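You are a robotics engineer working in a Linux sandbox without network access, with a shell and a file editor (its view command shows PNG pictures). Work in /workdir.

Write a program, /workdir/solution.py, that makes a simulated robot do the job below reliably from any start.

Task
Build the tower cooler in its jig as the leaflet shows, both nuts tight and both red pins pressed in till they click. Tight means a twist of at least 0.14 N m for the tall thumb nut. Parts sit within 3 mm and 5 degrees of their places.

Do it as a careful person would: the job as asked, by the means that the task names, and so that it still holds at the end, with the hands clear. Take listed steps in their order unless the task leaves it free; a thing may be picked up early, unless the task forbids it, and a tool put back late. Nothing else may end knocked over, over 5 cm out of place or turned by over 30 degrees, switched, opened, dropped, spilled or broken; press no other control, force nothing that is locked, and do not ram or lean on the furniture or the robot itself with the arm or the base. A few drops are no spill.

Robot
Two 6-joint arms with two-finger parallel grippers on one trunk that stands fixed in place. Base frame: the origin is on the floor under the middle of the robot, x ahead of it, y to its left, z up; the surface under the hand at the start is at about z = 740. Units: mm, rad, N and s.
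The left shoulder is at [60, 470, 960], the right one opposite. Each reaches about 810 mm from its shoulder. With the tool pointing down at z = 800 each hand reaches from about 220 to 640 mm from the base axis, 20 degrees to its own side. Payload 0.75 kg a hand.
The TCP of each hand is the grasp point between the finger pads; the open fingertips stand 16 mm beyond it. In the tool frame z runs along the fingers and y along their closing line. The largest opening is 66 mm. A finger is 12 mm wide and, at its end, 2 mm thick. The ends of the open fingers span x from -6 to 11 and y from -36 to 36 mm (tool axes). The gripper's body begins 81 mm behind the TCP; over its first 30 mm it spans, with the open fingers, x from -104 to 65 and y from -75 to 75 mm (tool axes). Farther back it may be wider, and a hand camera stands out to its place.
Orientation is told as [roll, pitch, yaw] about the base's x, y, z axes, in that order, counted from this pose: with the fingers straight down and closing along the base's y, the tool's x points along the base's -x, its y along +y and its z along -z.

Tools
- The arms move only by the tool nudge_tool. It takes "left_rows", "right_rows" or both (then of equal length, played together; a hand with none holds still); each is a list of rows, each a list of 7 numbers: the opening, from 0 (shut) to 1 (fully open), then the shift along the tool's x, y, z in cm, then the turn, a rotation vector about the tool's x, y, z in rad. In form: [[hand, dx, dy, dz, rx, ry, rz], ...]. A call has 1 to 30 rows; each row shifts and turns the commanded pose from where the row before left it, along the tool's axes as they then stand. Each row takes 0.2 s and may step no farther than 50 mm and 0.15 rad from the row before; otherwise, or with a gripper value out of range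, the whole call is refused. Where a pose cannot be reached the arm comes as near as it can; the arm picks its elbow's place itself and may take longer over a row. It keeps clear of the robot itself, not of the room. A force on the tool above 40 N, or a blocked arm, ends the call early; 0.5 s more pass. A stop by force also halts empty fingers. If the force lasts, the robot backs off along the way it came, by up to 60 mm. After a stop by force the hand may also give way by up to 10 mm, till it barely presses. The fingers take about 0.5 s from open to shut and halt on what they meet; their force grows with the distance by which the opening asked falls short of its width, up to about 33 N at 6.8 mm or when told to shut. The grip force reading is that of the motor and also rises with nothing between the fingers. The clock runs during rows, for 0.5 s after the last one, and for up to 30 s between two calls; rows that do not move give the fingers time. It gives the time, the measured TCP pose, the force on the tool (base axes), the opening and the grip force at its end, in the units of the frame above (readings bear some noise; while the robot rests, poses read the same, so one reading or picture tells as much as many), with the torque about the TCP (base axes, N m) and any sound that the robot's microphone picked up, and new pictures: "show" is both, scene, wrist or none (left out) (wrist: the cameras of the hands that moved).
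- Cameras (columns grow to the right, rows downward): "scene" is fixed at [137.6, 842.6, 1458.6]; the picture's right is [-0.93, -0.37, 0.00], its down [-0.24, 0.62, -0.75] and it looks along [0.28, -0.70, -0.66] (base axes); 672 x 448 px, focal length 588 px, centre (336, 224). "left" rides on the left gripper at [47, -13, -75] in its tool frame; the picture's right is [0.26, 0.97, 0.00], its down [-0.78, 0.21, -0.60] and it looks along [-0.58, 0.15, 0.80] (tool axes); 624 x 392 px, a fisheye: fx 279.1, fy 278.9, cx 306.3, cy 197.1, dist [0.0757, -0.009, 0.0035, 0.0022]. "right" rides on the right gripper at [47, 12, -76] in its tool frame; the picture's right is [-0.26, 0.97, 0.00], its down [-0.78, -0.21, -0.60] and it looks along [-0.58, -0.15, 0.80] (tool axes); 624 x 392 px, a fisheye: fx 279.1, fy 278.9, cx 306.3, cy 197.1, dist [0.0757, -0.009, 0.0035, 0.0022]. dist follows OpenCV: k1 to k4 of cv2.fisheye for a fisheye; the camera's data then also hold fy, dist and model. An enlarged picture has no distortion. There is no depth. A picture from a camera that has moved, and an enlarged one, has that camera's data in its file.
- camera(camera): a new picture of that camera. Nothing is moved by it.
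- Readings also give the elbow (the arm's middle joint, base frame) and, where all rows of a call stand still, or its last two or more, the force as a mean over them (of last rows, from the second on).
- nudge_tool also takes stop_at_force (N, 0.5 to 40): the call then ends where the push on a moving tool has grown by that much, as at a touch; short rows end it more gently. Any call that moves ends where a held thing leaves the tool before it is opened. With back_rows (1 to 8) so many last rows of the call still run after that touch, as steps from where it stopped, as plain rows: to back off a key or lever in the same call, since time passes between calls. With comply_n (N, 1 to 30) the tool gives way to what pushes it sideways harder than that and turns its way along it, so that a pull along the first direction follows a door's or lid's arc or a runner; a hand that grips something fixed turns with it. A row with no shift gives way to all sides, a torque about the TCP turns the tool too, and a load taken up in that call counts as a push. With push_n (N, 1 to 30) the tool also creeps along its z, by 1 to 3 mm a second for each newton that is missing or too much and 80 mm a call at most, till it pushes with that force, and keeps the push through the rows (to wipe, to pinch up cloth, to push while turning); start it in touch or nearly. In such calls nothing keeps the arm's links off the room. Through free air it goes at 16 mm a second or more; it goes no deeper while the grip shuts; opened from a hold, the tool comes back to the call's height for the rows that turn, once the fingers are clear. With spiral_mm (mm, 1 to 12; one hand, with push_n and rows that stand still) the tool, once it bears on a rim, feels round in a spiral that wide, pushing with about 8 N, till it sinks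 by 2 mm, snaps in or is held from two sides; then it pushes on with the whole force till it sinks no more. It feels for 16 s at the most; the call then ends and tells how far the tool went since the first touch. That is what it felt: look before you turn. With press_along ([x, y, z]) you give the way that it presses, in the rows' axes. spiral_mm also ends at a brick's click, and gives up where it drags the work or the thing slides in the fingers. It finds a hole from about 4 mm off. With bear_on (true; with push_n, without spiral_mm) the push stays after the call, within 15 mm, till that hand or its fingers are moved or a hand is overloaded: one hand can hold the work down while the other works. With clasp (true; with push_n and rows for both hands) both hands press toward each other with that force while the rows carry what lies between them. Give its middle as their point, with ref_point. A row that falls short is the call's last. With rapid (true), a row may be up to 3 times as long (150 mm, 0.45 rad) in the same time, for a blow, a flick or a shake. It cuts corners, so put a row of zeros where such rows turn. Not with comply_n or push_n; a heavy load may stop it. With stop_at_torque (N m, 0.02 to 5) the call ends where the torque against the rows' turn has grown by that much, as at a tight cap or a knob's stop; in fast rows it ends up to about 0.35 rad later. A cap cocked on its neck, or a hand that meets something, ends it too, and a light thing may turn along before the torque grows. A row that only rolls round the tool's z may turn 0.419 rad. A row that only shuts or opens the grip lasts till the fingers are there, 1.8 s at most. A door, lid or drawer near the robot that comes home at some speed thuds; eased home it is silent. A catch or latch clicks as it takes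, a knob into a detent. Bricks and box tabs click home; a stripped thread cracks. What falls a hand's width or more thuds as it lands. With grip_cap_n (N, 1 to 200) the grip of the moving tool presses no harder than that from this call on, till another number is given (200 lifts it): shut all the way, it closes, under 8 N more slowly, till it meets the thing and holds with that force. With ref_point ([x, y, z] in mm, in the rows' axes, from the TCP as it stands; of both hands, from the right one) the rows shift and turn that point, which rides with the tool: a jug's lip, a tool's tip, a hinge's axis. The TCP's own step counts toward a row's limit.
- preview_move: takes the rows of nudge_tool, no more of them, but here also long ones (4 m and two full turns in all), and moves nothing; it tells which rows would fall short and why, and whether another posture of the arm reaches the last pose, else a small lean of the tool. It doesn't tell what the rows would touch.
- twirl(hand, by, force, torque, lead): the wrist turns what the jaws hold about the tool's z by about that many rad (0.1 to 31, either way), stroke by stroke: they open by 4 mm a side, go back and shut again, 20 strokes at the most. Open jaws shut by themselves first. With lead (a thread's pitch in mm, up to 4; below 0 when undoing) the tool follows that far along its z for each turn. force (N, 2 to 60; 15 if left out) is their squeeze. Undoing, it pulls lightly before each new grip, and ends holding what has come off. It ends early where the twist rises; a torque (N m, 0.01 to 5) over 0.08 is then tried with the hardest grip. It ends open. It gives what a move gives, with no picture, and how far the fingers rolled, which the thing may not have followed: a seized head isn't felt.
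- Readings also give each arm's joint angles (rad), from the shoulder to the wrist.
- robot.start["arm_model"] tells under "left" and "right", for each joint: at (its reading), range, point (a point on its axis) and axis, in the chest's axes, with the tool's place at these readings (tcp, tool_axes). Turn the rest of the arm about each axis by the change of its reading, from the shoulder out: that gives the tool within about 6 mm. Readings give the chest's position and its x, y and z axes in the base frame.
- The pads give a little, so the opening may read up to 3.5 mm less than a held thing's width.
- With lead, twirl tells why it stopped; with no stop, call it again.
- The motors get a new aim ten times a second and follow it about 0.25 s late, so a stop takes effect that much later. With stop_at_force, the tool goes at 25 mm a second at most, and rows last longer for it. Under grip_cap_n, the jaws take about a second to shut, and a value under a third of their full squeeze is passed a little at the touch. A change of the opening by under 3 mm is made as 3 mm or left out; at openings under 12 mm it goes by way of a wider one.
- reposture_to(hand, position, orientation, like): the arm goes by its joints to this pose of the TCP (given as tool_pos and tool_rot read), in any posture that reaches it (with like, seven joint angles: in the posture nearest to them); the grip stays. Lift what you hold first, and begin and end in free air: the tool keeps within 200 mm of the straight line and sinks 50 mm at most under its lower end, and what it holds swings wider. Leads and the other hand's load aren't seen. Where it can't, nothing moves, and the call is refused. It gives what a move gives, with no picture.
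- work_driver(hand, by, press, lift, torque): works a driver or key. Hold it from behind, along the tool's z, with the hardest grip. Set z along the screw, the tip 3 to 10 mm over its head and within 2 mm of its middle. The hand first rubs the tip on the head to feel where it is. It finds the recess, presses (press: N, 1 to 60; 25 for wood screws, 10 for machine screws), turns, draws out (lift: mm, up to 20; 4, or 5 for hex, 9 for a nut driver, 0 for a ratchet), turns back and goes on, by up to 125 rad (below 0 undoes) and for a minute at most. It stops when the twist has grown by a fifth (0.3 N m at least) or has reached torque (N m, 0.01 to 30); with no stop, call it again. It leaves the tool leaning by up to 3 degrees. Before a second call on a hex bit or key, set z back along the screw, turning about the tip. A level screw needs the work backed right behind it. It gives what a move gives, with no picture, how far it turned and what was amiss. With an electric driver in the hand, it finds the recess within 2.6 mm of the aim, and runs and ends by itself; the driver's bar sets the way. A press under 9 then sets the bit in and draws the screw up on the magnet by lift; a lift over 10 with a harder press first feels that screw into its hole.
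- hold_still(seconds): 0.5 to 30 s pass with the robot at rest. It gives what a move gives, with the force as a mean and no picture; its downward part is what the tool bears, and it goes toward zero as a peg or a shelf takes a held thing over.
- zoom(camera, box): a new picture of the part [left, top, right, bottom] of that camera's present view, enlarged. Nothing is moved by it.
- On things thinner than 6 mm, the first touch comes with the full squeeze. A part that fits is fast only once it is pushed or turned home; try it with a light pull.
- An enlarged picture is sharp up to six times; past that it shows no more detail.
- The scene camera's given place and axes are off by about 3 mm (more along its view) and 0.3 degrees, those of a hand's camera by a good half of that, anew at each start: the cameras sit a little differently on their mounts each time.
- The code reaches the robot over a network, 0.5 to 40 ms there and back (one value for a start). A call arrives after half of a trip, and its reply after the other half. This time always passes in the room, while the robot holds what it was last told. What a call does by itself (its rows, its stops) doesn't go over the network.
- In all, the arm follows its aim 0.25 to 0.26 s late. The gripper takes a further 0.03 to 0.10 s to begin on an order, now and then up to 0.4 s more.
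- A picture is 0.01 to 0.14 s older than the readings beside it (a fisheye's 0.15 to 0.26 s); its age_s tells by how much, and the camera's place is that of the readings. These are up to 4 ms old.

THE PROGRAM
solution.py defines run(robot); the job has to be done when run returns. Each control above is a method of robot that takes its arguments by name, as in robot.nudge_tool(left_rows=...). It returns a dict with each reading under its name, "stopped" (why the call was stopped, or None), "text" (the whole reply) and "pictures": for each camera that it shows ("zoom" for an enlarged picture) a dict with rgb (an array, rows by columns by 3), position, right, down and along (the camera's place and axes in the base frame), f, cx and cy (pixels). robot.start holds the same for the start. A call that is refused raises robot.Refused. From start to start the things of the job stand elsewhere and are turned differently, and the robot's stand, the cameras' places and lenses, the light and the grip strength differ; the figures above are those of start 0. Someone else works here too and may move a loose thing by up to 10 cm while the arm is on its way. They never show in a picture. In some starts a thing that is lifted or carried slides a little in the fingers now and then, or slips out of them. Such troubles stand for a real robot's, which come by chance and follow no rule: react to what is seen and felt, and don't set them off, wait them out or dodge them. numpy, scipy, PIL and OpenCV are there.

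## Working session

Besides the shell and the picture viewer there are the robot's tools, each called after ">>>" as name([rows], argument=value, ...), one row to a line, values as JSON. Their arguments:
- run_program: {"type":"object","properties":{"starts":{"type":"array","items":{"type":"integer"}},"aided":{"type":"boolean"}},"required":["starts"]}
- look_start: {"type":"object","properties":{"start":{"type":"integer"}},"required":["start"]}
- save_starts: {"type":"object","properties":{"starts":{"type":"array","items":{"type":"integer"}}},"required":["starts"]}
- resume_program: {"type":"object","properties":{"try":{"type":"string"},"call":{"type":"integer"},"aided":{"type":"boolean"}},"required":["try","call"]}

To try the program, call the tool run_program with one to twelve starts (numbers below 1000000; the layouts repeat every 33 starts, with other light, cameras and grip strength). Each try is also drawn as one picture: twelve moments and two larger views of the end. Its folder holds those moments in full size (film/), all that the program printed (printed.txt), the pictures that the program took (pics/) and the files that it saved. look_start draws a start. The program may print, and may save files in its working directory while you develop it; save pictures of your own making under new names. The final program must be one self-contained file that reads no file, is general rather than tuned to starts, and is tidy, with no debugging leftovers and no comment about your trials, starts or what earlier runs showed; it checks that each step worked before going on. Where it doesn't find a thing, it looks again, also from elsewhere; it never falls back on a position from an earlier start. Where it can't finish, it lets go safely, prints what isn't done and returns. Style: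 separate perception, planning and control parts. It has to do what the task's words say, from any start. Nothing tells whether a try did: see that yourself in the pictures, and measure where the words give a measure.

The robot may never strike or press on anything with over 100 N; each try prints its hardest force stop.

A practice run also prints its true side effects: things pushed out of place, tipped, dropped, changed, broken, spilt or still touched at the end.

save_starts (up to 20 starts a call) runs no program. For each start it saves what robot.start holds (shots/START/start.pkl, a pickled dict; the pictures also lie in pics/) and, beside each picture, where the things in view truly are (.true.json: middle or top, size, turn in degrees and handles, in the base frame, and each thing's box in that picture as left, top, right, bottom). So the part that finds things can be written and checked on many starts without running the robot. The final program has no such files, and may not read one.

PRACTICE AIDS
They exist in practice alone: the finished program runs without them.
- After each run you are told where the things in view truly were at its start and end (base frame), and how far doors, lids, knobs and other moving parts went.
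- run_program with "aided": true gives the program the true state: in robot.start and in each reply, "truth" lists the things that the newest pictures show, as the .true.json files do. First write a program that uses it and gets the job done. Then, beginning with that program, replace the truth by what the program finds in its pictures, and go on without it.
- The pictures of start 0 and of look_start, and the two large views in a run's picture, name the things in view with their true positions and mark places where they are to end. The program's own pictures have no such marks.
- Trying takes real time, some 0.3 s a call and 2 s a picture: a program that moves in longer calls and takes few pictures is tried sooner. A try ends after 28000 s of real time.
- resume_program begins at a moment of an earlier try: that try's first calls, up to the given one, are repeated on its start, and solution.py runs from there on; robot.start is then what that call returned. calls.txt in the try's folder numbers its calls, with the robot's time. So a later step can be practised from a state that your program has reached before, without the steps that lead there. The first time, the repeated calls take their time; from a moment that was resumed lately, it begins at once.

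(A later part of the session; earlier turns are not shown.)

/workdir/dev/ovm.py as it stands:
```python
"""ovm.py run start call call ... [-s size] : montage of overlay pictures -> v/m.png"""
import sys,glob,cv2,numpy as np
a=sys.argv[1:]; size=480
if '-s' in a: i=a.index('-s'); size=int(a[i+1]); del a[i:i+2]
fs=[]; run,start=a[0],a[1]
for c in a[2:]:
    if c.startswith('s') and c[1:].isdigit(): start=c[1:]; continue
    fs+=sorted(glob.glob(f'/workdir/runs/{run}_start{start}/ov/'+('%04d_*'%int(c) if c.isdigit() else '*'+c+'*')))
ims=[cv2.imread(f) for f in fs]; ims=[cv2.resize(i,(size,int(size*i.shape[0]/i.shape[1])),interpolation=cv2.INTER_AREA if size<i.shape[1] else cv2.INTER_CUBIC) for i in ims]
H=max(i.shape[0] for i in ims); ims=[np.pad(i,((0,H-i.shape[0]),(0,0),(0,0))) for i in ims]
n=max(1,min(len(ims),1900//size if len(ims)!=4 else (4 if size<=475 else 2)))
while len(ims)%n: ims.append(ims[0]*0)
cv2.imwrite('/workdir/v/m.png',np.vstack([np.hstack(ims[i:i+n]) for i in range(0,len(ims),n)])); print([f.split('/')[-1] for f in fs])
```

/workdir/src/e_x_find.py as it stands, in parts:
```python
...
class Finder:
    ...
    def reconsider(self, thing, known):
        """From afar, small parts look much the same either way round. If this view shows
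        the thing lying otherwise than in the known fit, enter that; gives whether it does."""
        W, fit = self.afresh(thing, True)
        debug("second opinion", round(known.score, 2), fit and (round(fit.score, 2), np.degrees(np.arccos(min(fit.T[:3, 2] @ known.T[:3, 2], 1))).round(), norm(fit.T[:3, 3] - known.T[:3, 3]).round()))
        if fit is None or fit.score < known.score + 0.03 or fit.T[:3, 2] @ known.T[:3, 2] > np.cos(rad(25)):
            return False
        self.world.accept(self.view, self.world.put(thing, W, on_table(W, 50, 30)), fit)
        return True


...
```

>>> run_program(starts=[3,5,6,7,8,10,11,13,16,18])

```text
start 3: the program ran to its end; ended at 442 s after 307 calls; force stops 0; side effects: none; picture: runs/025_start3/film.png
truly, at the start (base frame, mm): grooved base middle [270.0, -287.0, 755.0], turned -168.0 degrees; u-shaped heat pipe middle [443.0, -100.0, 799.0], turned -90.0 degrees; u-shaped heat pipe middle [481.0, -100.0, 799.0], turned -90.0 degrees; u-shaped heat pipe middle [517.0, -100.0, 799.0], turned -90.0 degrees; clamp bridge middle [285.0, -149.0, 758.0], turned -76.0 degrees; copper fin pack middle [440.0, 494.0, 744.0], turned -79.0 degrees; copper fin pack middle [245.0, 302.0, 744.0], turned -105.0 degrees; aluminium fin pack middle [304.0, 423.0, 744.0], turned -85.0 degrees; aluminium fin pack middle [412.0, 344.0, 744.0], turned -125.0 degrees; aluminium fin pack middle [531.0, 493.0, 744.0], turned -62.0 degrees; aluminium fin pack middle [483.0, 235.0, 744.0], turned -1.0 degrees; aluminium fin pack middle [263.0, 177.0, 744.0], turned 118.0 degrees; top cover middle [650.0, 309.0, 748.0], turned -166.0 degrees; clip-on fan middle [570.0, -186.0, 781.0], turned -29.0 degrees; clip-on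 fan middle [251.0, 36.0, 781.0], turned -76.0 degrees; tall thumb nut middle [312.0, 40.0, 751.0], turned -119.0 degrees
truly, at the end (base frame, mm): grooved base middle [410.0, 100.0, 763.0], turned 90.0 degrees; u-shaped heat pipe middle [425.0, 100.0, 811.0], turned -90.0 degrees; u-shaped heat pipe middle [410.0, 100.0, 811.0], turned -90.0 degrees; u-shaped heat pipe middle [394.0, 100.0, 811.0], turned -90.0 degrees; clamp bridge middle [410.0, 100.0, 770.0], turned -90.0 degrees; copper fin pack middle [440.0, 494.0, 744.0], turned -79.0 degrees; copper fin pack middle [245.0, 302.0, 744.0], turned -105.0 degrees; aluminium fin pack middle [304.0, 423.0, 744.0], turned -85.0 degrees; aluminium fin pack middle [412.0, 344.0, 744.0], turned -125.0 degrees; aluminium fin pack middle [531.0, 493.0, 744.0], turned -62.0 degrees; aluminium fin pack middle [483.0, 235.0, 744.0], turned -1.0 degrees; aluminium fin pack middle [263.0, 177.0, 744.0], turned 118.0 degrees; top cover middle [650.0, 309.0, 748.0], turned -166.0 degrees; clip-on fan middle [570.0, -186.0, 781.0], turned -29.0 degrees; clip-on fan middle [251.0, 36.0, 781.0], turned -76.0 degrees; tall thumb nut middle [354.0, 100.0, 784.0], turned -130.0 degrees
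AttributeError("'float' object has no attribute 'round'") at step 6

start 5: the program ran to its end; ended at 465 s after 321 calls; force stops 0; side effects: none; picture: runs/025_start5/film.png
truly, at the start (base frame, mm): grooved base middle [349.0, -86.0, 755.0], turned 50.0 degrees; u-shaped heat pipe middle [493.0, -200.0, 799.0], turned -90.0 degrees; u-shaped heat pipe middle [531.0, -200.0, 799.0], turned -90.0 degrees; u-shaped heat pipe middle [567.0, -200.0, 799.0], turned -90.0 degrees; clamp bridge middle [312.0, -321.0, 758.0], turned 6.0 degrees; copper fin pack middle [598.0, 189.0, 744.0], turned 24.0 degrees; copper fin pack middle [480.0, 232.0, 744.0], turned -128.0 degrees; aluminium fin pack middle [335.0, 430.0, 744.0], turned 130.0 degrees; aluminium fin pack middle [321.0, 63.0, 744.0], turned -88.0 degrees; aluminium fin pack middle [483.0, 366.0, 744.0], turned -55.0 degrees; aluminium fin pack middle [670.0, 343.0, 744.0], turned -61.0 degrees; aluminium fin pack middle [614.0, -21.0, 744.0], turned 138.0 degrees; top cover middle [425.0, 132.0, 748.0], turned 171.0 degrees; clip-on fan middle [487.0, -115.0, 781.0], turned -112.0 degrees; clip-on fan middle [606.0, -384.0, 781.0], turned 136.0 degrees; tall thumb nut middle [504.0, -521.0, 751.0], turned -137.0 degrees
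truly, at the end (base frame, mm): grooved base middle [460.0, 0.0, 763.0], turned 89.0 degrees; u-shaped heat pipe middle [444.0, 0.0, 811.0], turned -90.0 degrees; u-shaped heat pipe middle [460.0, 0.0, 811.0], turned -90.0 degrees; u-shaped heat pipe middle [476.0, 0.0, 811.0], turned -90.0 degrees; clamp bridge middle [460.0, -1.0, 770.0], turned -91.0 degrees; copper fin pack middle [598.0, 189.0, 744.0], turned 24.0 degrees; copper fin pack middle [480.0, 232.0, 744.0], turned -128.0 degrees; aluminium fin pack middle [335.0, 430.0, 744.0], turned 130.0 degrees; aluminium fin pack middle [321.0, 63.0, 744.0], turned -88.0 degrees; aluminium fin pack middle [483.0, 366.0, 744.0], turned -55.0 degrees; aluminium fin pack middle [670.0, 343.0, 744.0], turned -61.0 degrees; aluminium fin pack middle [614.0, -21.0, 744.0], turned 138.0 degrees; top cover middle [425.0, 132.0, 748.0], turned 171.0 degrees; clip-on fan middle [487.0, -115.0, 781.0], turned -112.0 degrees; clip-on fan middle [606.0, -384.0, 781.0], turned 136.0 degrees; tall thumb nut middle [404.0, 1.0, 784.0], turned -159.0 degrees
AttributeError("'float' object has no attribute 'round'") at step 6

start 6: the program ran to its end; ended at 304 s after 262 calls; force stops 0; side effects: none; picture: runs/025_start6/film.png
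truly, at the start (base frame, mm): grooved base middle [311.0, 44.0, 755.0], turned 101.0 degrees; u-shaped heat pipe middle [493.0, -200.0, 799.0], turned -90.0 degrees; u-shaped heat pipe middle [531.0, -200.0, 799.0], turned -90.0 degrees; u-shaped heat pipe middle [567.0, -200.0, 799.0], turned -90.0 degrees; clamp bridge middle [348.0, -139.0, 758.0], turned -108.0 degrees; copper fin pack middle [485.0, 370.0, 744.0], turned -53.0 degrees; copper fin pack middle [273.0, 144.0, 744.0], turned 32.0 degrees; aluminium fin pack middle [275.0, 360.0, 744.0], turned -30.0 degrees; aluminium fin pack middle [424.0, 143.0, 744.0], turned -84.0 degrees; aluminium fin pack middle [381.0, 337.0, 744.0], turned -75.0 degrees; aluminium fin pack middle [534.0, 225.0, 744.0], turned 86.0 degrees; aluminium fin pack middle [593.0, 427.0, 744.0], turned 73.0 degrees; top cover middle [545.0, 83.0, 748.0], turned -19.0 degrees; clip-on fan middle [583.0, -376.0, 781.0], turned 70.0 degrees; clip-on fan middle [457.0, -504.0, 781.0], turned -144.0 degrees; tall thumb nut middle [406.0, -372.0, 751.0], turned 110.0 degrees
truly, at the end (base frame, mm): grooved base middle [460.0, 0.0, 763.0], turned 90.0 degrees; u-shaped heat pipe middle [445.0, 0.0, 811.0], turned -90.0 degrees; u-shaped heat pipe middle [461.0, 0.0, 811.0], turned -90.0 degrees; u-shaped heat pipe middle [477.0, 0.0, 811.0], turned -90.0 degrees; clamp bridge middle [460.0, 0.0, 770.0], turned -90.0 degrees; copper fin pack middle [485.0, 370.0, 744.0], turned -53.0 degrees; copper fin pack middle [273.0, 144.0, 744.0], turned 32.0 degrees; aluminium fin pack middle [275.0, 360.0, 744.0], turned -30.0 degrees; aluminium fin pack middle [424.0, 143.0, 744.0], turned -84.0 degrees; aluminium fin pack middle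 [381.0, 337.0, 744.0], turned -75.0 degrees; aluminium fin pack middle [534.0, 225.0, 744.0], turned 86.0 degrees; aluminium fin pack middle [593.0, 427.0, 744.0], turned 73.0 degrees; top cover middle [348.0, 225.0, 748.0], turned 157.0 degrees; clip-on fan middle [583.0, -376.0, 781.0], turned 70.0 degrees; clip-on fan middle [457.0, -504.0, 781.0], turned -144.0 degrees; tall thumb nut middle [406.0, -372.0, 751.0], turned 110.0 degrees
the heat pipe does not sit in its place; trying again
AttributeError("'float' object has no attribute 'round'") at step 5

start 7: the program ran to its end; ended at 268 s after 214 calls; force stops 0; side effects: none; picture: runs/025_start7/film.png
truly, at the start (base frame, mm): grooved base middle [341.0, -130.0, 755.0], turned -88.0 degrees; u-shaped heat pipe middle [443.0, -200.0, 799.0], turned -90.0 degrees; u-shaped heat pipe middle [481.0, -200.0, 799.0], turned -90.0 degrees; u-shaped heat pipe middle [517.0, -200.0, 799.0], turned -90.0 degrees; clamp bridge middle [304.0, -193.0, 758.0], turned -83.0 degrees; copper fin pack middle [514.0, 349.0, 744.0], turned -83.0 degrees; copper fin pack middle [388.0, 117.0, 744.0], turned 20.0 degrees; aluminium fin pack middle [242.0, 165.0, 744.0], turned -56.0 degrees; aluminium fin pack middle [234.0, 30.0, 744.0], turned -61.0 degrees; aluminium fin pack middle [343.0, 407.0, 744.0], turned -18.0 degrees; aluminium fin pack middle [413.0, 231.0, 744.0], turned 37.0 degrees; aluminium fin pack middle [275.0, 289.0, 744.0], turned -152.0 degrees; top cover middle [535.0, 195.0, 748.0], turned 103.0 degrees; clip-on fan middle [363.0, -493.0, 781.0], turned 65.0 degrees; clip-on fan middle [673.0, -373.0, 781.0], turned -29.0 degrees; tall thumb nut middle [427.0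, -332.0, 751.0], turned 121.0 degrees
truly, at the end (base frame, mm): grooved base middle [410.0, 0.0, 763.0], turned 90.0 degrees; u-shaped heat pipe middle [394.0, 0.0, 811.0], turned -90.0 degrees; u-shaped heat pipe middle [411.0, 0.0, 811.0], turned -90.0 degrees; u-shaped heat pipe middle [427.0, 0.0, 811.0], turned -90.0 degrees; clamp bridge middle [410.0, 0.0, 770.0], turned 90.0 degrees; copper fin pack middle [514.0, 349.0, 744.0], turned -83.0 degrees; copper fin pack middle [388.0, 117.0, 744.0], turned 20.0 degrees; aluminium fin pack middle [242.0, 165.0, 744.0], turned -56.0 degrees; aluminium fin pack middle [234.0, 30.0, 744.0], turned -61.0 degrees; aluminium fin pack middle [343.0, 407.0, 744.0], turned -18.0 degrees; aluminium fin pack middle [413.0, 231.0, 744.0], turned 37.0 degrees; aluminium fin pack middle [275.0, 289.0, 744.0], turned -152.0 degrees; top cover middle [535.0, 195.0, 748.0], turned 103.0 degrees; clip-on fan middle [363.0, -493.0, 781.0], turned 65.0 degrees; clip-on fan middle [673.0, -373.0, 781.0], turned -29.0 degrees; tall thumb nut middle [427.0, -332.0, 751.0], turned 121.0 degrees
the bridge slipped out of the right hand; trying again
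AttributeError("'float' object has no attribute 'round'") at step 5

start 8: the program ran to its end; ended at 228 s after 190 calls; force stops 0; side effects: none; picture: runs/025_start8/film.png
truly, at the start (base frame, mm): grooved base middle [428.0, -306.0, 755.0], turned 55.0 degrees; u-shaped heat pipe middle [543.0, -350.0, 799.0], turned -90.0 degrees; u-shaped heat pipe middle [581.0, -350.0, 799.0], turned -90.0 degrees; u-shaped heat pipe middle [617.0, -350.0, 799.0], turned -90.0 degrees; clamp bridge middle [322.0, -191.0, 758.0], turned -180.0 degrees; copper fin pack middle [677.0, -117.0, 744.0], turned -87.0 degrees; copper fin pack middle [356.0, -52.0, 744.0], turned -73.0 degrees; aluminium fin pack middle [318.0, 155.0, 744.0], turned 96.0 degrees; aluminium fin pack middle [457.0, 278.0, 744.0], turned 32.0 degrees; aluminium fin pack middle [410.0, 147.0, 744.0], turned -75.0 degrees; aluminium fin pack middle [509.0, 143.0, 744.0], turned 82.0 degrees; aluminium fin pack middle [543.0, 11.0, 744.0], turned 91.0 degrees; top cover middle [625.0, 110.0, 748.0], turned 101.0 degrees; clip-on fan middle [385.0, -416.0, 781.0], turned 3.0 degrees; clip-on fan middle [396.0, -598.0, 781.0], turned 47.0 degrees; tall thumb nut middle [475.0, -29.0, 751.0], turned -126.0 degrees
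truly, at the end (base frame, mm): grooved base middle [510.0, -150.0, 763.0], turned -90.0 degrees; u-shaped heat pipe middle [511.0, -150.0, 811.0], turned -90.0 degrees; u-shaped heat pipe middle [495.0, -150.0, 811.0], turned 90.0 degrees; u-shaped heat pipe middle [526.0, -151.0, 811.0], turned -90.0 degrees; clamp bridge middle [510.0, -150.0, 770.0], turned 90.0 degrees; copper fin pack middle [677.0, -117.0, 744.0], turned -87.0 degrees; copper fin pack middle [356.0, -52.0, 744.0], turned -73.0 degrees; aluminium fin pack middle [318.0, 155.0, 744.0], turned 96.0 degrees; aluminium fin pack middle [457.0, 278.0, 744.0], turned 32.0 degrees; aluminium fin pack middle [410.0, 147.0, 744.0], turned -75.0 degrees; aluminium fin pack middle [509.0, 143.0, 744.0], turned 82.0 degrees; aluminium fin pack middle [543.0, 11.0, 744.0], turned 91.0 degrees; top cover middle [625.0, 110.0, 748.0], turned 101.0 degrees; clip-on fan middle [385.0, -416.0, 781.0], turned 3.0 degrees; clip-on fan middle [396.0, -598.0, 781.0], turned 47.0 degrees; tall thumb nut middle [475.0, -29.0, 751.0], turned -126.0 degrees
AttributeError("'float' object has no attribute 'round'") at step 5

start 10: the program ran to its end; ended at 245 s after 206 calls; force stops 0; side effects: none; picture: runs/025_start10/film.png
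truly, at the start (base frame, mm): grooved base middle [335.0, -121.0, 755.0], turned -169.0 degrees; u-shaped heat pipe middle [493.0, -200.0, 799.0], turned -90.0 degrees; u-shaped heat pipe middle [531.0, -200.0, 799.0], turned -90.0 degrees; u-shaped heat pipe middle [567.0, -200.0, 799.0], turned -90.0 degrees; clamp bridge middle [413.0, -287.0, 758.0], turned 165.0 degrees; copper fin pack middle [563.0, 140.0, 744.0], turned 96.0 degrees; copper fin pack middle [303.0, 220.0, 744.0], turned -179.0 degrees; aluminium fin pack middle [346.0, 418.0, 744.0], turned 177.0 degrees; aluminium fin pack middle [319.0, 99.0, 744.0], turned 129.0 degrees; aluminium fin pack middle [484.0, 336.0, 744.0], turned -63.0 degrees; aluminium fin pack middle [557.0, -94.0, 744.0], turned -169.0 degrees; aluminium fin pack middle [436.0, 173.0, 744.0], turned 148.0 degrees; top cover middle [616.0, 385.0, 748.0], turned 77.0 degrees; clip-on fan middle [317.0, -481.0, 781.0], turned 70.0 degrees; clip-on fan middle [625.0, -303.0, 781.0], turned -37.0 degrees; tall thumb nut middle [319.0, -225.0, 751.0], turned -25.0 degrees
truly, at the end (base frame, mm): grooved base middle [460.0, 0.0, 763.0], turned 90.0 degrees; u-shaped heat pipe middle [444.0, 0.0, 811.0], turned -90.0 degrees; u-shaped heat pipe middle [461.0, 0.0, 811.0], turned -90.0 degrees; u-shaped heat pipe middle [477.0, 0.0, 811.0], turned -90.0 degrees; clamp bridge middle [460.0, -1.0, 770.0], turned 90.0 degrees; copper fin pack middle [563.0, 140.0, 744.0], turned 96.0 degrees; copper fin pack middle [303.0, 220.0, 744.0], turned -179.0 degrees; aluminium fin pack middle [346.0, 418.0, 744.0], turned 177.0 degrees; aluminium fin pack middle [319.0, 99.0, 744.0], turned 129.0 degrees; aluminium fin pack middle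 [484.0, 336.0, 744.0], turned -63.0 degrees; aluminium fin pack middle [557.0, -94.0, 744.0], turned -169.0 degrees; aluminium fin pack middle [436.0, 173.0, 744.0], turned 148.0 degrees; top cover middle [616.0, 385.0, 748.0], turned 77.0 degrees; clip-on fan middle [317.0, -481.0, 781.0], turned 70.0 degrees; clip-on fan middle [625.0, -303.0, 781.0], turned -37.0 degrees; tall thumb nut middle [319.0, -225.0, 751.0], turned -25.0 degrees
AttributeError("'float' object has no attribute 'round'") at step 5

start 11: the program ran to its end; ended at 232 s after 195 calls; force stops 0; side effects: none; picture: runs/025_start11/film.png
truly, at the start (base frame, mm): grooved base middle [299.0, -153.0, 755.0], turned 47.0 degrees; u-shaped heat pipe middle [493.0, -250.0, 799.0], turned -90.0 degrees; u-shaped heat pipe middle [531.0, -250.0, 799.0], turned -90.0 degrees; u-shaped heat pipe middle [567.0, -250.0, 799.0], turned -90.0 degrees; clamp bridge middle [324.0, -289.0, 758.0], turned -95.0 degrees; copper fin pack middle [296.0, -21.0, 744.0], turned 93.0 degrees; copper fin pack middle [320.0, 109.0, 744.0], turned 180.0 degrees; aluminium fin pack middle [262.0, 267.0, 744.0], turned -109.0 degrees; aluminium fin pack middle [584.0, 57.0, 744.0], turned 35.0 degrees; aluminium fin pack middle [480.0, 356.0, 744.0], turned -30.0 degrees; aluminium fin pack middle [471.0, 145.0, 744.0], turned 101.0 degrees; aluminium fin pack middle [367.0, 249.0, 744.0], turned 98.0 degrees; top cover middle [591.0, 175.0, 748.0], turned -83.0 degrees; clip-on fan middle [359.0, -366.0, 781.0], turned -133.0 degrees; clip-on fan middle [713.0, -383.0, 781.0], turned -81.0 degrees; tall thumb nut middle [391.0, -475.0, 751.0], turned -137.0 degrees
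truly, at the end (base frame, mm): grooved base middle [460.0, -50.0, 763.0], turned 90.0 degrees; u-shaped heat pipe middle [460.0, -50.0, 811.0], turned 90.0 degrees; u-shaped heat pipe middle [444.0, -50.0, 811.0], turned 90.0 degrees; u-shaped heat pipe middle [477.0, -50.0, 811.0], turned -90.0 degrees; clamp bridge middle [460.0, -51.0, 770.0], turned 90.0 degrees; copper fin pack middle [296.0, -21.0, 744.0], turned 93.0 degrees; copper fin pack middle [320.0, 109.0, 744.0], turned 180.0 degrees; aluminium fin pack middle [262.0, 267.0, 744.0], turned -109.0 degrees; aluminium fin pack middle [584.0, 57.0, 744.0], turned 35.0 degrees; aluminium fin pack middle [480.0, 356.0, 744.0], turned -30.0 degrees; aluminium fin pack middle [471.0, 145.0, 744.0], turned 101.0 degrees; aluminium fin pack middle [367.0, 249.0, 744.0], turned 98.0 degrees; top cover middle [591.0, 175.0, 748.0], turned -83.0 degrees; clip-on fan middle [359.0, -366.0, 781.0], turned -133.0 degrees; clip-on fan middle [713.0, -383.0, 781.0], turned -81.0 degrees; tall thumb nut middle [391.0, -475.0, 751.0], turned -137.0 degrees
AttributeError("'float' object has no attribute 'round'") at step 5

start 13: the program ran to its end; ended at 253 s after 206 calls; force stops 0; side effects: none; picture: runs/025_start13/film.png
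truly, at the start (base frame, mm): grooved base middle [325.0, -121.0, 755.0], turned 33.0 degrees; u-shaped heat pipe middle [493.0, -200.0, 799.0], turned -90.0 degrees; u-shaped heat pipe middle [531.0, -200.0, 799.0], turned -90.0 degrees; u-shaped heat pipe middle [567.0, -200.0, 799.0], turned -90.0 degrees; clamp bridge middle [693.0, -408.0, 758.0], turned 103.0 degrees; copper fin pack middle [464.0, 341.0, 744.0], turned -85.0 degrees; copper fin pack middle [278.0, 66.0, 744.0], turned 75.0 degrees; aluminium fin pack middle [282.0, 354.0, 744.0], turned 126.0 degrees; aluminium fin pack middle [377.0, 157.0, 744.0], turned -111.0 degrees; aluminium fin pack middle [379.0, 357.0, 744.0], turned -92.0 degrees; aluminium fin pack middle [576.0, -77.0, 744.0], turned -115.0 degrees; aluminium fin pack middle [499.0, 144.0, 744.0], turned -95.0 degrees; top cover middle [609.0, 278.0, 748.0], turned 15.0 degrees; clip-on fan middle [332.0, -331.0, 781.0], turned -119.0 degrees; clip-on fan middle [445.0, -219.0, 781.0], turned -73.0 degrees; tall thumb nut middle [241.0, -304.0, 751.0], turned 19.0 degrees
truly, at the end (base frame, mm): grooved base middle [460.0, -1.0, 763.0], turned 90.0 degrees; u-shaped heat pipe middle [443.0, 0.0, 811.0], turned -90.0 degrees; u-shaped heat pipe middle [460.0, 0.0, 811.0], turned -90.0 degrees; u-shaped heat pipe middle [475.0, 0.0, 811.0], turned -90.0 degrees; clamp bridge middle [460.0, -1.0, 770.0], turned -90.0 degrees; copper fin pack middle [464.0, 341.0, 744.0], turned -85.0 degrees; copper fin pack middle [278.0, 66.0, 744.0], turned 75.0 degrees; aluminium fin pack middle [282.0, 354.0, 744.0], turned 126.0 degrees; aluminium fin pack middle [377.0, 157.0, 744.0], turned -111.0 degrees; aluminium fin pack middle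 [379.0, 357.0, 744.0], turned -92.0 degrees; aluminium fin pack middle [576.0, -77.0, 744.0], turned -115.0 degrees; aluminium fin pack middle [499.0, 144.0, 744.0], turned -95.0 degrees; top cover middle [609.0, 278.0, 748.0], turned 15.0 degrees; clip-on fan middle [332.0, -331.0, 781.0], turned -119.0 degrees; clip-on fan middle [445.0, -219.0, 781.0], turned -73.0 degrees; tall thumb nut middle [241.0, -304.0, 751.0], turned 19.0 degrees
AttributeError("'float' object has no attribute 'round'") at step 5

start 16: the program ran to its end; ended at 455 s after 412 calls; force stops 0; side effects: none; picture: runs/025_start16/film.png
truly, at the start (base frame, mm): grooved base middle [377.0, -148.0, 755.0], turned -25.0 degrees; u-shaped heat pipe middle [543.0, -200.0, 799.0], turned -90.0 degrees; u-shaped heat pipe middle [581.0, -200.0, 799.0], turned -90.0 degrees; u-shaped heat pipe middle [617.0, -200.0, 799.0], turned -90.0 degrees; clamp bridge middle [406.0, 19.0, 758.0], turned -3.0 degrees; copper fin pack middle [596.0, 316.0, 744.0], turned 86.0 degrees; copper fin pack middle [341.0, 206.0, 744.0], turned -164.0 degrees; aluminium fin pack middle [342.0, 52.0, 744.0], turned 96.0 degrees; aluminium fin pack middle [620.0, 120.0, 744.0], turned 105.0 degrees; aluminium fin pack middle [699.0, 381.0, 744.0], turned 161.0 degrees; aluminium fin pack middle [528.0, 192.0, 744.0], turned -94.0 degrees; aluminium fin pack middle [443.0, 191.0, 744.0], turned 74.0 degrees; top cover middle [407.0, 360.0, 748.0], turned -179.0 degrees; clip-on fan middle [459.0, -280.0, 781.0], turned 115.0 degrees; clip-on fan middle [475.0, -376.0, 781.0], turned -47.0 degrees; tall thumb nut middle [361.0, -511.0, 751.0], turned -17.0 degrees
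truly, at the end (base frame, mm): grooved base middle [510.0, 0.0, 763.0], turned -91.0 degrees; u-shaped heat pipe middle [526.0, 0.0, 811.0], turned -90.0 degrees; u-shaped heat pipe middle [494.0, 0.0, 811.0], turned -90.0 degrees; u-shaped heat pipe middle [617.0, -201.0, 799.0], turned -90.0 degrees; clamp bridge middle [406.0, 19.0, 758.0], turned -3.0 degrees; copper fin pack middle [596.0, 316.0, 744.0], turned 86.0 degrees; copper fin pack middle [341.0, 206.0, 744.0], turned -164.0 degrees; aluminium fin pack middle [342.0, 52.0, 744.0], turned 96.0 degrees; aluminium fin pack middle [620.0, 120.0, 744.0], turned 105.0 degrees; aluminium fin pack middle [699.0, 381.0, 744.0], turned 161.0 degrees; aluminium fin pack middle [528.0, 192.0, 744.0], turned -94.0 degrees; aluminium fin pack middle [443.0, 191.0, 744.0], turned 74.0 degrees; top cover middle [407.0, 360.0, 748.0], turned -179.0 degrees; clip-on fan middle [459.0, -280.0, 781.0], turned 115.0 degrees; clip-on fan middle [475.0, -376.0, 781.0], turned -47.0 degrees; tall thumb nut middle [361.0, -511.0, 751.0], turned -17.0 degrees
the base cannot be seated as it is held; trying again
the base cannot be seated as it is held; trying again
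the heat pipe does not sit in its place; trying again
the heat pipe cannot be seated as it is held; trying again
the heat pipe cannot be seated as it is held; trying again
the heat pipe cannot be seated as it is held; trying again
the heat pipe cannot be seated as it is held; trying again
the heat pipe cannot be seated as it is held; trying again
the heat pipe cannot be seated as it is held; trying again
the heat pipe cannot be seated as it is held; trying again
Stuck('the heat pipe cannot be seated as it is held') at step 4

start 18: the program ran to its end; ended at 239 s after 208 calls; force stops 0; side effects: none; picture: runs/025_start18/film.png
truly, at the start (base frame, mm): grooved base middle [352.0, -131.0, 755.0], turned 69.0 degrees; u-shaped heat pipe middle [493.0, -150.0, 799.0], turned -90.0 degrees; u-shaped heat pipe middle [531.0, -150.0, 799.0], turned -90.0 degrees; u-shaped heat pipe middle [567.0, -150.0, 799.0], turned -90.0 degrees; clamp bridge middle [631.0, -80.0, 758.0], turned 4.0 degrees; copper fin pack middle [600.0, 184.0, 744.0], turned -168.0 degrees; copper fin pack middle [331.0, 148.0, 744.0], turned 41.0 degrees; aluminium fin pack middle [321.0, 445.0, 744.0], turned 22.0 degrees; aluminium fin pack middle [295.0, -23.0, 744.0], turned -54.0 degrees; aluminium fin pack middle [359.0, 297.0, 744.0], turned -20.0 degrees; aluminium fin pack middle [593.0, 323.0, 744.0], turned -106.0 degrees; aluminium fin pack middle [485.0, 266.0, 744.0], turned -124.0 degrees; top cover middle [664.0, 470.0, 748.0], turned -5.0 degrees; clip-on fan middle [383.0, -234.0, 781.0], turned 3.0 degrees; clip-on fan middle [726.0, -313.0, 781.0], turned 36.0 degrees; tall thumb nut middle [573.0, -30.0, 751.0], turned 21.0 degrees
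truly, at the end (base frame, mm): grooved base middle [460.0, 50.0, 763.0], turned -90.0 degrees; u-shaped heat pipe middle [476.0, 50.0, 811.0], turned -90.0 degrees; u-shaped heat pipe middle [444.0, 50.0, 811.0], turned -90.0 degrees; u-shaped heat pipe middle [460.0, 50.0, 811.0], turned -90.0 degrees; clamp bridge middle [631.0, -80.0, 758.0], turned 4.0 degrees; copper fin pack middle [600.0, 184.0, 744.0], turned -168.0 degrees; copper fin pack middle [331.0, 148.0, 744.0], turned 41.0 degrees; aluminium fin pack middle [321.0, 445.0, 744.0], turned 22.0 degrees; aluminium fin pack middle [295.0, -23.0, 744.0], turned -54.0 degrees; aluminium fin pack middle [359.0, 297.0, 744.0], turned -20.0 degrees; aluminium fin pack middle [593.0, 323.0, 744.0], turned -106.0 degrees; aluminium fin pack middle [485.0, 266.0, 744.0], turned -124.0 degrees; top cover middle [664.0, 470.0, 748.0], turned -5.0 degrees; clip-on fan middle [383.0, -234.0, 781.0], turned 3.0 degrees; clip-on fan middle [726.0, -313.0, 781.0], turned 36.0 degrees; tall thumb nut middle [573.0, -30.0, 751.0], turned 21.0 degrees
the base cannot be seated as it is held; trying again
the base cannot be seated as it is held; trying again
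the heat pipe does not sit in its place; trying again
Stuck('the heat pipe is out of reach') at step 4
```

```bash
cd /workdir; sed -i 's/norm(fit.T\[:3, 3\] - known.T\[:3, 3\]).round()))/round(norm(fit.T[:3, 3] - known.T[:3, 3]))))/' src/e_x_find.py; cat dev/lg; for s in 16 18 6; do echo == $s; grep "MOVE\|TROUBLE\|CHECKP\|seated fit\|load fit\|DRAG\|RESCUE\|widely" runs/025_start$s/log.txt | cut -c1-150 | head -48; done
```

```text
#!/bin/bash
# lg run start [from-regex] : short log
grep -v -e blob -e "so far" -e "joints allow" -e "times; it" /workdir/runs/$1_start$2/log.txt | sed 's/  */ /g' | cut -c1-200
== 16
[37 61] CHECKPOINT 0 call 37 cpu 15 wall 105
[37 61] MOVE base [ 375.51 -144.42  754.98] right direct 9.1 lean 28.0 28.0
[46 84] TROUBLE Mishap('the base cannot be seated as it is held')
[49 85] load fit 0.7 500 [ 0.4 -0.4  0.3  0.3  0.7  0.1]
[56 99] MOVE base [ 383.21 -151.05  755.  ] right direct 9.2 lean 28.0 28.0
[65 108] TROUBLE Mishap('the base cannot be seated as it is held')
[68 110] load fit 0.68 500 [-0.1 -0.3  1.2  0.1  0.3  0.2]
[75 117] MOVE base [ 385.1  -149.51  755.  ] right direct 9.3 lean 28.0 28.0
[87 134] load fit 0.68 500 [ 0.2 -0.2  0.3  0.3  0.4  0.3]
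[91 137] load fit 0.68 500 [-0.   0.   0.1  0.   0.   0. ]
[105 148] seated fit 0.76 500 [ 0.2  0.1 -0.   0.3 -0.1 -0.6]
[106 148] CHECKPOINT 1 call 106 cpu 23 wall 214
[106 148] MOVE heat pipe [ 543.48 -195.6   798.57] right direct 2.4 lean 35.0 35.0
[120 164] load fit 0.77 419 [ 0.4 -0.1  0.5 -0.1  1.9 -0.2]
[124 166] load fit 0.79 423 [ 0.  -0.   0.1  0.  -0.  -0. ]
[138 177] seated fit 0.81 325 [ 0.3  0.3 -0.8  0.  -0.1 -0.1]
[139 177] CHECKPOINT 2 call 139 cpu 24 wall 256
[139 177] MOVE heat pipe [ 618.2  -195.02  798.59] right direct 1.6 lean 28.0 28.0
[150 190] load fit 0.75 435 [ 0.1 -0.  -0.1  0.3  0.1  0. ]
[154 193] load fit 0.75 422 [-0.   0.   0.5 -0.2 -0.1 -0.2]
[169 205] seated fit 0.79 309 [ 0.1 -0.4 -0.5 -0.  -0.6 -0.2]
[170 205] CHECKPOINT 3 call 170 cpu 26 wall 308
[170 205] MOVE heat pipe [ 581.38 -195.48  798.51] right direct 1.5 lean 28.0 28.0
[181 217] load fit 0.72 427 [-0.3 -0.1  0.7 -0.1  0.2 -0.4]
[185 220] load fit 0.73 419 [-0.5  0.1 -0.1  0.1  0.3 -0.2]
[201 232] seated fit 0.77 316 [ 0.2 -0.  -0.7  0.2  0.1 -0.3]
[202 232] CHECKPOINT 4 call 202 cpu 27 wall 349
[203 232] seated fit 0.83 250 [-1.  -0.2 -1.1 -0.4  1.  -0.2]
[204 232] seated fit 0.6 267 [ 0.9 -2.6 -1.6  0.7  3.7 -0.8]
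[206 238] seated fit 0.55 129 [14.4  0.8  6.5  0.5 -2.1  0.3]
[206 238] TROUBLE Mishap('the heat pipe does not sit in its place')
[209 240] seated fit 0.8 129 [-0.7 -1.4  1.3 -0.7  0.5 -1. ]
[209 240] MOVE heat pipe [521.54   3.94 817.4 ] right relay 17.6 lean 54.0 52.0
[219 253] widely 0.56 0.76
[219 253] load fit 0.76 500 [-11.8   0.2   3.1  -1.   -2.6  -0.5]
[231 266] MOVE heat pipe [ 618.78 -194.95  798.99] right direct 6.3 lean 42.0 42.0
[240 274] TROUBLE Mishap('the heat pipe cannot be seated as it is held')
[243 276] load fit 0.76 418 [ 2.8  0.5 -0.9  1.8 -1.1  2.4]
[257 290] seated fit 0.61 183 [-0.8 -0.4  0.4 -2.3  1.  -0.9]
[257 290] MOVE heat pipe [ 619.12 -194.84  798.97] right direct 6.3 lean 42.0 42.0
[266 301] TROUBLE Mishap('the heat pipe cannot be seated as it is held')
[269 303] load fit 0.78 431 [-0.8 -0.1  0.4 -1.3 -3.  -1.6]
[283 318] seated fit 0.59 184 [-0.8 -0.2  0.1 -2.8  0.9 -0.7]
[283 318] MOVE heat pipe [ 619.14 -194.85  798.96] right direct 6.3 lean 42.0 42.0
[292 330] TROUBLE Mishap('the heat pipe cannot be seated as it is held')
[295 331] load fit 0.77 435 [ 0.4  0.5  0.4  2.2 -0.8  2.3]
[309 346] seated fit 0.6 188 [-0.7  0.2  0.1 -2.1  0.9 -0.4]
[309 346] MOVE heat pipe [ 619.3  -194.74  798.95] right direct 6.3 lean 42.0 42.0
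== 18
[36 58] CHECKPOINT 0 call 36 cpu 13 wall 93
[36 58] MOVE base [ 342.8  -127.55  754.99] right direct 8.2 lean 28.0 28.0
[46 82] TROUBLE Mishap('the base cannot be seated as it is held')
[49 84] load fit 0.67 500 [-0.2 -0.1  0.  -0.   0.2  0.1]
[56 99] MOVE base [ 451.07 -309.05  755.  ] right direct 7.1 lean 28.0 28.0
[65 107] TROUBLE Mishap('the base cannot be seated as it is held')
[68 108] load fit 0.7 500 [-0.4 -0.1  0.7 -0.1  0.2 -0.3]
[75 115] MOVE base [ 476.09 -350.46  755.  ] right direct 7.2 lean 28.0 28.0
[86 127] load fit 0.7 500 [-0.6 -0.1  0.5 -0.   0.2 -0.1]
[90 129] load fit 0.71 500 [ 0. -0.  0. -0. -0. -0.]
[104 142] seated fit 0.82 500 [ 0.2  0.3  0.1 -0.1 -0.1 -0. ]
[105 142] CHECKPOINT 1 call 105 cpu 16 wall 193
[105 142] MOVE heat pipe [ 483.18 -147.59  798.6 ] right direct 2.7 lean 35.0 35.0
[116 156] load fit 0.76 439 [-0.1 -0.1  0.4  0.   1.3 -0.1]
[120 158] load fit 0.79 440 [ 0.2  0.  -0.4  0.2 -0.1  0.4]
[134 169] seated fit 0.86 299 [ 0.1  0.3 -1.1 -0.1 -0.3  0.2]
[135 169] CHECKPOINT 2 call 135 cpu 18 wall 234
[135 169] MOVE heat pipe [ 557.87 -148.65  798.67] right direct 2.2 lean 28.0 28.0
[146 182] load fit 0.77 443 [ 0.2 -0.2  0.7 -0.3 -0.3 -0. ]
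[150 184] load fit 0.73 429 [ 0.1  0.   0.1  0.1  0.2 -0. ]
[165 195] seated fit 0.8 300 [-0.2 -0.3 -0.7 -0.1 -0.1  0.6]
[166 195] CHECKPOINT 3 call 166 cpu 19 wall 280
[166 195] MOVE heat pipe [ 521.26 -148.76  798.61] right direct 1.6 lean 28.0 28.0
[177 208] load fit 0.66 444 [ 0.6 -0.6 -0.3 -0.1 -0.1  0. ]
[181 211] load fit 0.75 434 [0.2 0.2 0.4 0.2 0.1 0.5]
[197 223] seated fit 0.77 315 [-0.3  0.2  0.3 -0.1 -0.4  0.1]
[198 223] CHECKPOINT 4 call 198 cpu 21 wall 319
[199 223] seated fit 0.86 289 [-0.8 -0.1  9.4 -0.2  0.7 -0.2]
[201 228] seated fit 0.69 175 [-0.9 -0.   0.6  0.4  1.2 -0.1]
[202 228] seated fit 0.76 250 [-0.6  1.   9.4  4.4  1.1 -0.4]
[204 232] seated fit 0.72 232 [13.1 -0.7  4.9  0.4 -0.8  0.3]
[204 232] TROUBLE Mishap('the heat pipe does not sit in its place')
[207 234] seated fit 0.82 204 [-0.3 -0.1 -0.7 -0.1  0.5  1.8]
== 6
[37 62] RESCUE cover [550.01  84.94 747.98] left [350. 225. 740.]
[49 92] load fit 0.85 500 [ 0.2  0.2  0.2 -0.2  0.1  0.4]
[56 104] CHECKPOINT 0 call 56 cpu 14 wall 133
[56 104] MOVE base [315.13  42.84 754.98] right direct 2.7 lean 21.0 21.0
[68 121] load fit 0.68 500 [-0.6  0.1  0.1 -0.1  0.4  0.6]
[72 124] load fit 0.68 500 [-0.  0. -0. -0. -0. -0.]
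[86 134] seated fit 0.74 500 [-0.4 -0.3  0.   0.1 -0.1 -0.1]
[87 134] CHECKPOINT 1 call 87 cpu 16 wall 182
[87 134] MOVE heat pipe [ 572.6  -199.47  798.55] right direct 0.9 lean 21.0 21.0
[98 148] load fit 0.76 456 [-0.2  0.1 -0.2  0.2 -0.3  0.5]
[102 150] load fit 0.75 443 [ 0.   0.  -0.1 -0.  -0.   0.1]
[115 160] seated fit 0.84 297 [-0.1 -0.2 -0.7 -0.1 -0.   0.2]
[116 160] CHECKPOINT 2 call 116 cpu 17 wall 219
[116 160] MOVE heat pipe [ 535.57 -199.7   798.52] right direct 0.7 lean 14.0 14.0
[128 177] load fit 0.85 345 [-1.3  0.2 -0.2 -0.1 -1.6 -0. ]
[132 179] load fit 0.82 329 [-0.3  0.  -0.1  0.1  0.   0.3]
[144 188] seated fit 0.69 264 [ 0.2 -0.6 -0.1 -0.6 -0.2  0.4]
[145 188] CHECKPOINT 3 call 145 cpu 19 wall 266
[145 188] MOVE heat pipe [ 498.38 -200.02  798.47] right direct 0.4 lean 14.0 14.0
[156 201] load fit 0.88 338 [-1.2  0.2 -0.1 -0.  -1.3  0.1]
[160 203] load fit 0.84 327 [-0.4 -0.1  0.4 -0.1  0.   0.2]
[175 214] seated fit 0.64 210 [ 1.3 -1.7  0.  -1.1  0.1  1.4]
[176 214] CHECKPOINT 4 call 176 cpu 20 wall 308
[177 214] seated fit 0.64 206 [-0.1 -0.4  1.1  1.2 -0.6 -0.5]
[178 214] seated fit 0.72 232 [-0.6  0.2  4.2  2.4 -0.1 -1.3]
[180 220] seated fit 0.64 218 [12.7 -2.   4.1 -0.3 -0.2 -2.3]
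[180 220] TROUBLE Mishap('the heat pipe does not sit in its place')
[183 222] seated fit 0.79 200 [-0.2 -0.5 -0.  -0.3 -0.4  0.2]
[183 222] MOVE heat pipe [477.88  -2.1  814.98] right relay 15.0 lean 60.0 60.0
[193 234] widely 0.35 0.55
[193 234] load fit 0.55 500 [-4.5  1.6  1.4  2.  -6.2  0.3]
[203 244] MOVE heat pipe [ 572.76 -199.36  798.96] right direct 2.5 lean 14.0 14.0
[214 257] load fit 0.74 440 [-1.8 -0.  -0.4 -0.1  1.4 -1.6]
[218 260] load fit 0.73 408 [ 0.4  0.   0.1  0.  -0.   0.4]
[232 270] seated fit 0.78 257 [-0.   0.4 -0.8  0.2  0.7 -0.3]
[233 270] seated fit 0.77 260 [-0.1  0.4 -0.8 -0.1  0.5 -0.2]
[233 270] MOVE bridge [ 352.73 -139.03  757.88] right direct 1.3 lean 21.0 21.0
[244 284] load fit 0.57 500 [-0.5  0.4  0.4  0.3  1.1  0.1]
[248 287] load fit 0.57 500 [-0.   0.   0.  -0.   0.1  0. ]
[258 295] seated fit 0.61 500 [-0.2  0.2  0.3 -0.4 -0.4 -0. ]
[259 295] CHECKPOINT 5 call 259 cpu 28 wall 415
[259 295] MOVE thumb nut [ 407.83 -373.69  751.  ] right direct 8.6 lean 15.0 75.0
```

```bash
cd /workdir; python3 dev/ovm.py 025 18 197 199 201 202 204 207 -s 480; dev/lg 025 18 | awk '/CHECKPOINT 4/{on=1} on' | head -30;  dev/lg 025 18 | sed -n '/MOVE base/,/TROUBLE/p' | head -20
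```

```text
['0197_seated2.jpg', '0199_seated3.jpg', '0201_seated4.jpg', '0202_seated5.jpg', '0204_seated6.jpg', '0207_seated7.jpg']
[198 223] CHECKPOINT 4 call 198 cpu 21 wall 319
[199 223] jig fit 0.65 500 [451.64 51.9 739.9 ]
[199 223] seated fit 0.86 289 [-0.8 -0.1 9.4 -0.2 0.7 -0.2]
[201 228] jig fit 0.69 500 [451.6 51.91 739.9 ]
[201 228] seated fit 0.69 175 [-0.9 -0. 0.6 0.4 1.2 -0.1]
[202 228] jig fit 0.69 500 [451.61 51.91 739.9 ]
[202 228] seated fit 0.76 250 [-0.6 1. 9.4 4.4 1.1 -0.4]
[204 232] jig fit 0.73 500 [451.62 51.92 739.91]
[204 232] seated fit 0.72 232 [13.1 -0.7 4.9 0.4 -0.8 0.3]
[204 232] TROUBLE Mishap('the heat pipe does not sit in its place')
[207 234] jig fit 0.61 500 [451.6 51.94 739.92]
[207 234] seated fit 0.82 204 [-0.3 -0.1 -0.7 -0.1 0.5 1.8]
[207 234] Traceback (most recent call last):
 File "solution.py", line 2714, in run
 job.advance()
 ~~~~~~~~~~~^^
 File "solution.py", line 2603, in advance
 self.persist(self.take_step, self.to_do[0])
 ~~~~~~~~~~~~^^^^^^^^^^^^^^^^^^^^^^^^^^^^^^^
 File "solution.py", line 2498, in persist
 return action(*args)
 File "solution.py", line 2586, in take_step
 self.fit_part(other)
 ~~~~~~~~~~~~~^^^^^^^
 File "solution.py", line 2569, in fit_part
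 handler.seat_part(*self.fetch(seat), seat)
 ~~~~~~~~~~^^^^^^
 File "solution.py", line 2555, in fetch
 self.handler.drag(thing)
 ~~~~~~~~~~~~~~~~~^^^^^^^
[36 58] MOVE base [ 342.8 -127.55 754.99] right direct 8.2 lean 28.0 28.0
[39 76] pick fit base 0.73 500 [-1.1 1.1 -0. 0. 0. -0.2]
[41 78] eased [-0.46 -0.33 -1.44] -2.6
[42 79] eased [-1.1 0.45 -0.75] -2.5
[43 79] eased [-1.31 0.32 -0.79] 1.0
[44 80] eased [ 1.12 0.27 -0.15] 2.4
[45 82] gripped 51.7 31.9 [ 0.4 1.1 -0.3 0.1 -0. 0.1]
[46 82] TROUBLE Mishap('the base cannot be seated as it is held')
[56 99] MOVE base [ 451.07 -309.05 755. ] right direct 7.1 lean 28.0 28.0
[58 100] pick fit base 0.74 500 [ 0.2 -0.1 0. -0. -0. 0.4]
[60 102] eased [1.19 0.69 1.64] 1.0
[61 103] eased [1.2 0.04 0.32] 2.0
[62 104] eased [ 1.57 -0.38 0.43] 1.6
[63 104] eased [ 0.86 -0.34 0.55] 1.8
[64 106] gripped 51.7 32.0 [ 0.5 0.1 -0.3 0.2 0. -0.3]
[65 107] TROUBLE Mishap('the base cannot be seated as it is held')
[75 115] MOVE base [ 476.09 -350.46 755. ] right direct 7.2 lean 28.0 28.0
[77 116] pick fit base 0.75 500 [-0.7 0.2 0. 0. -0. 0.2]
[79 118] eased [ 1.2 -0.96 0.64] 0.8
[80 119] eased [ 0.64 -0.85 1.37] 1.5
```

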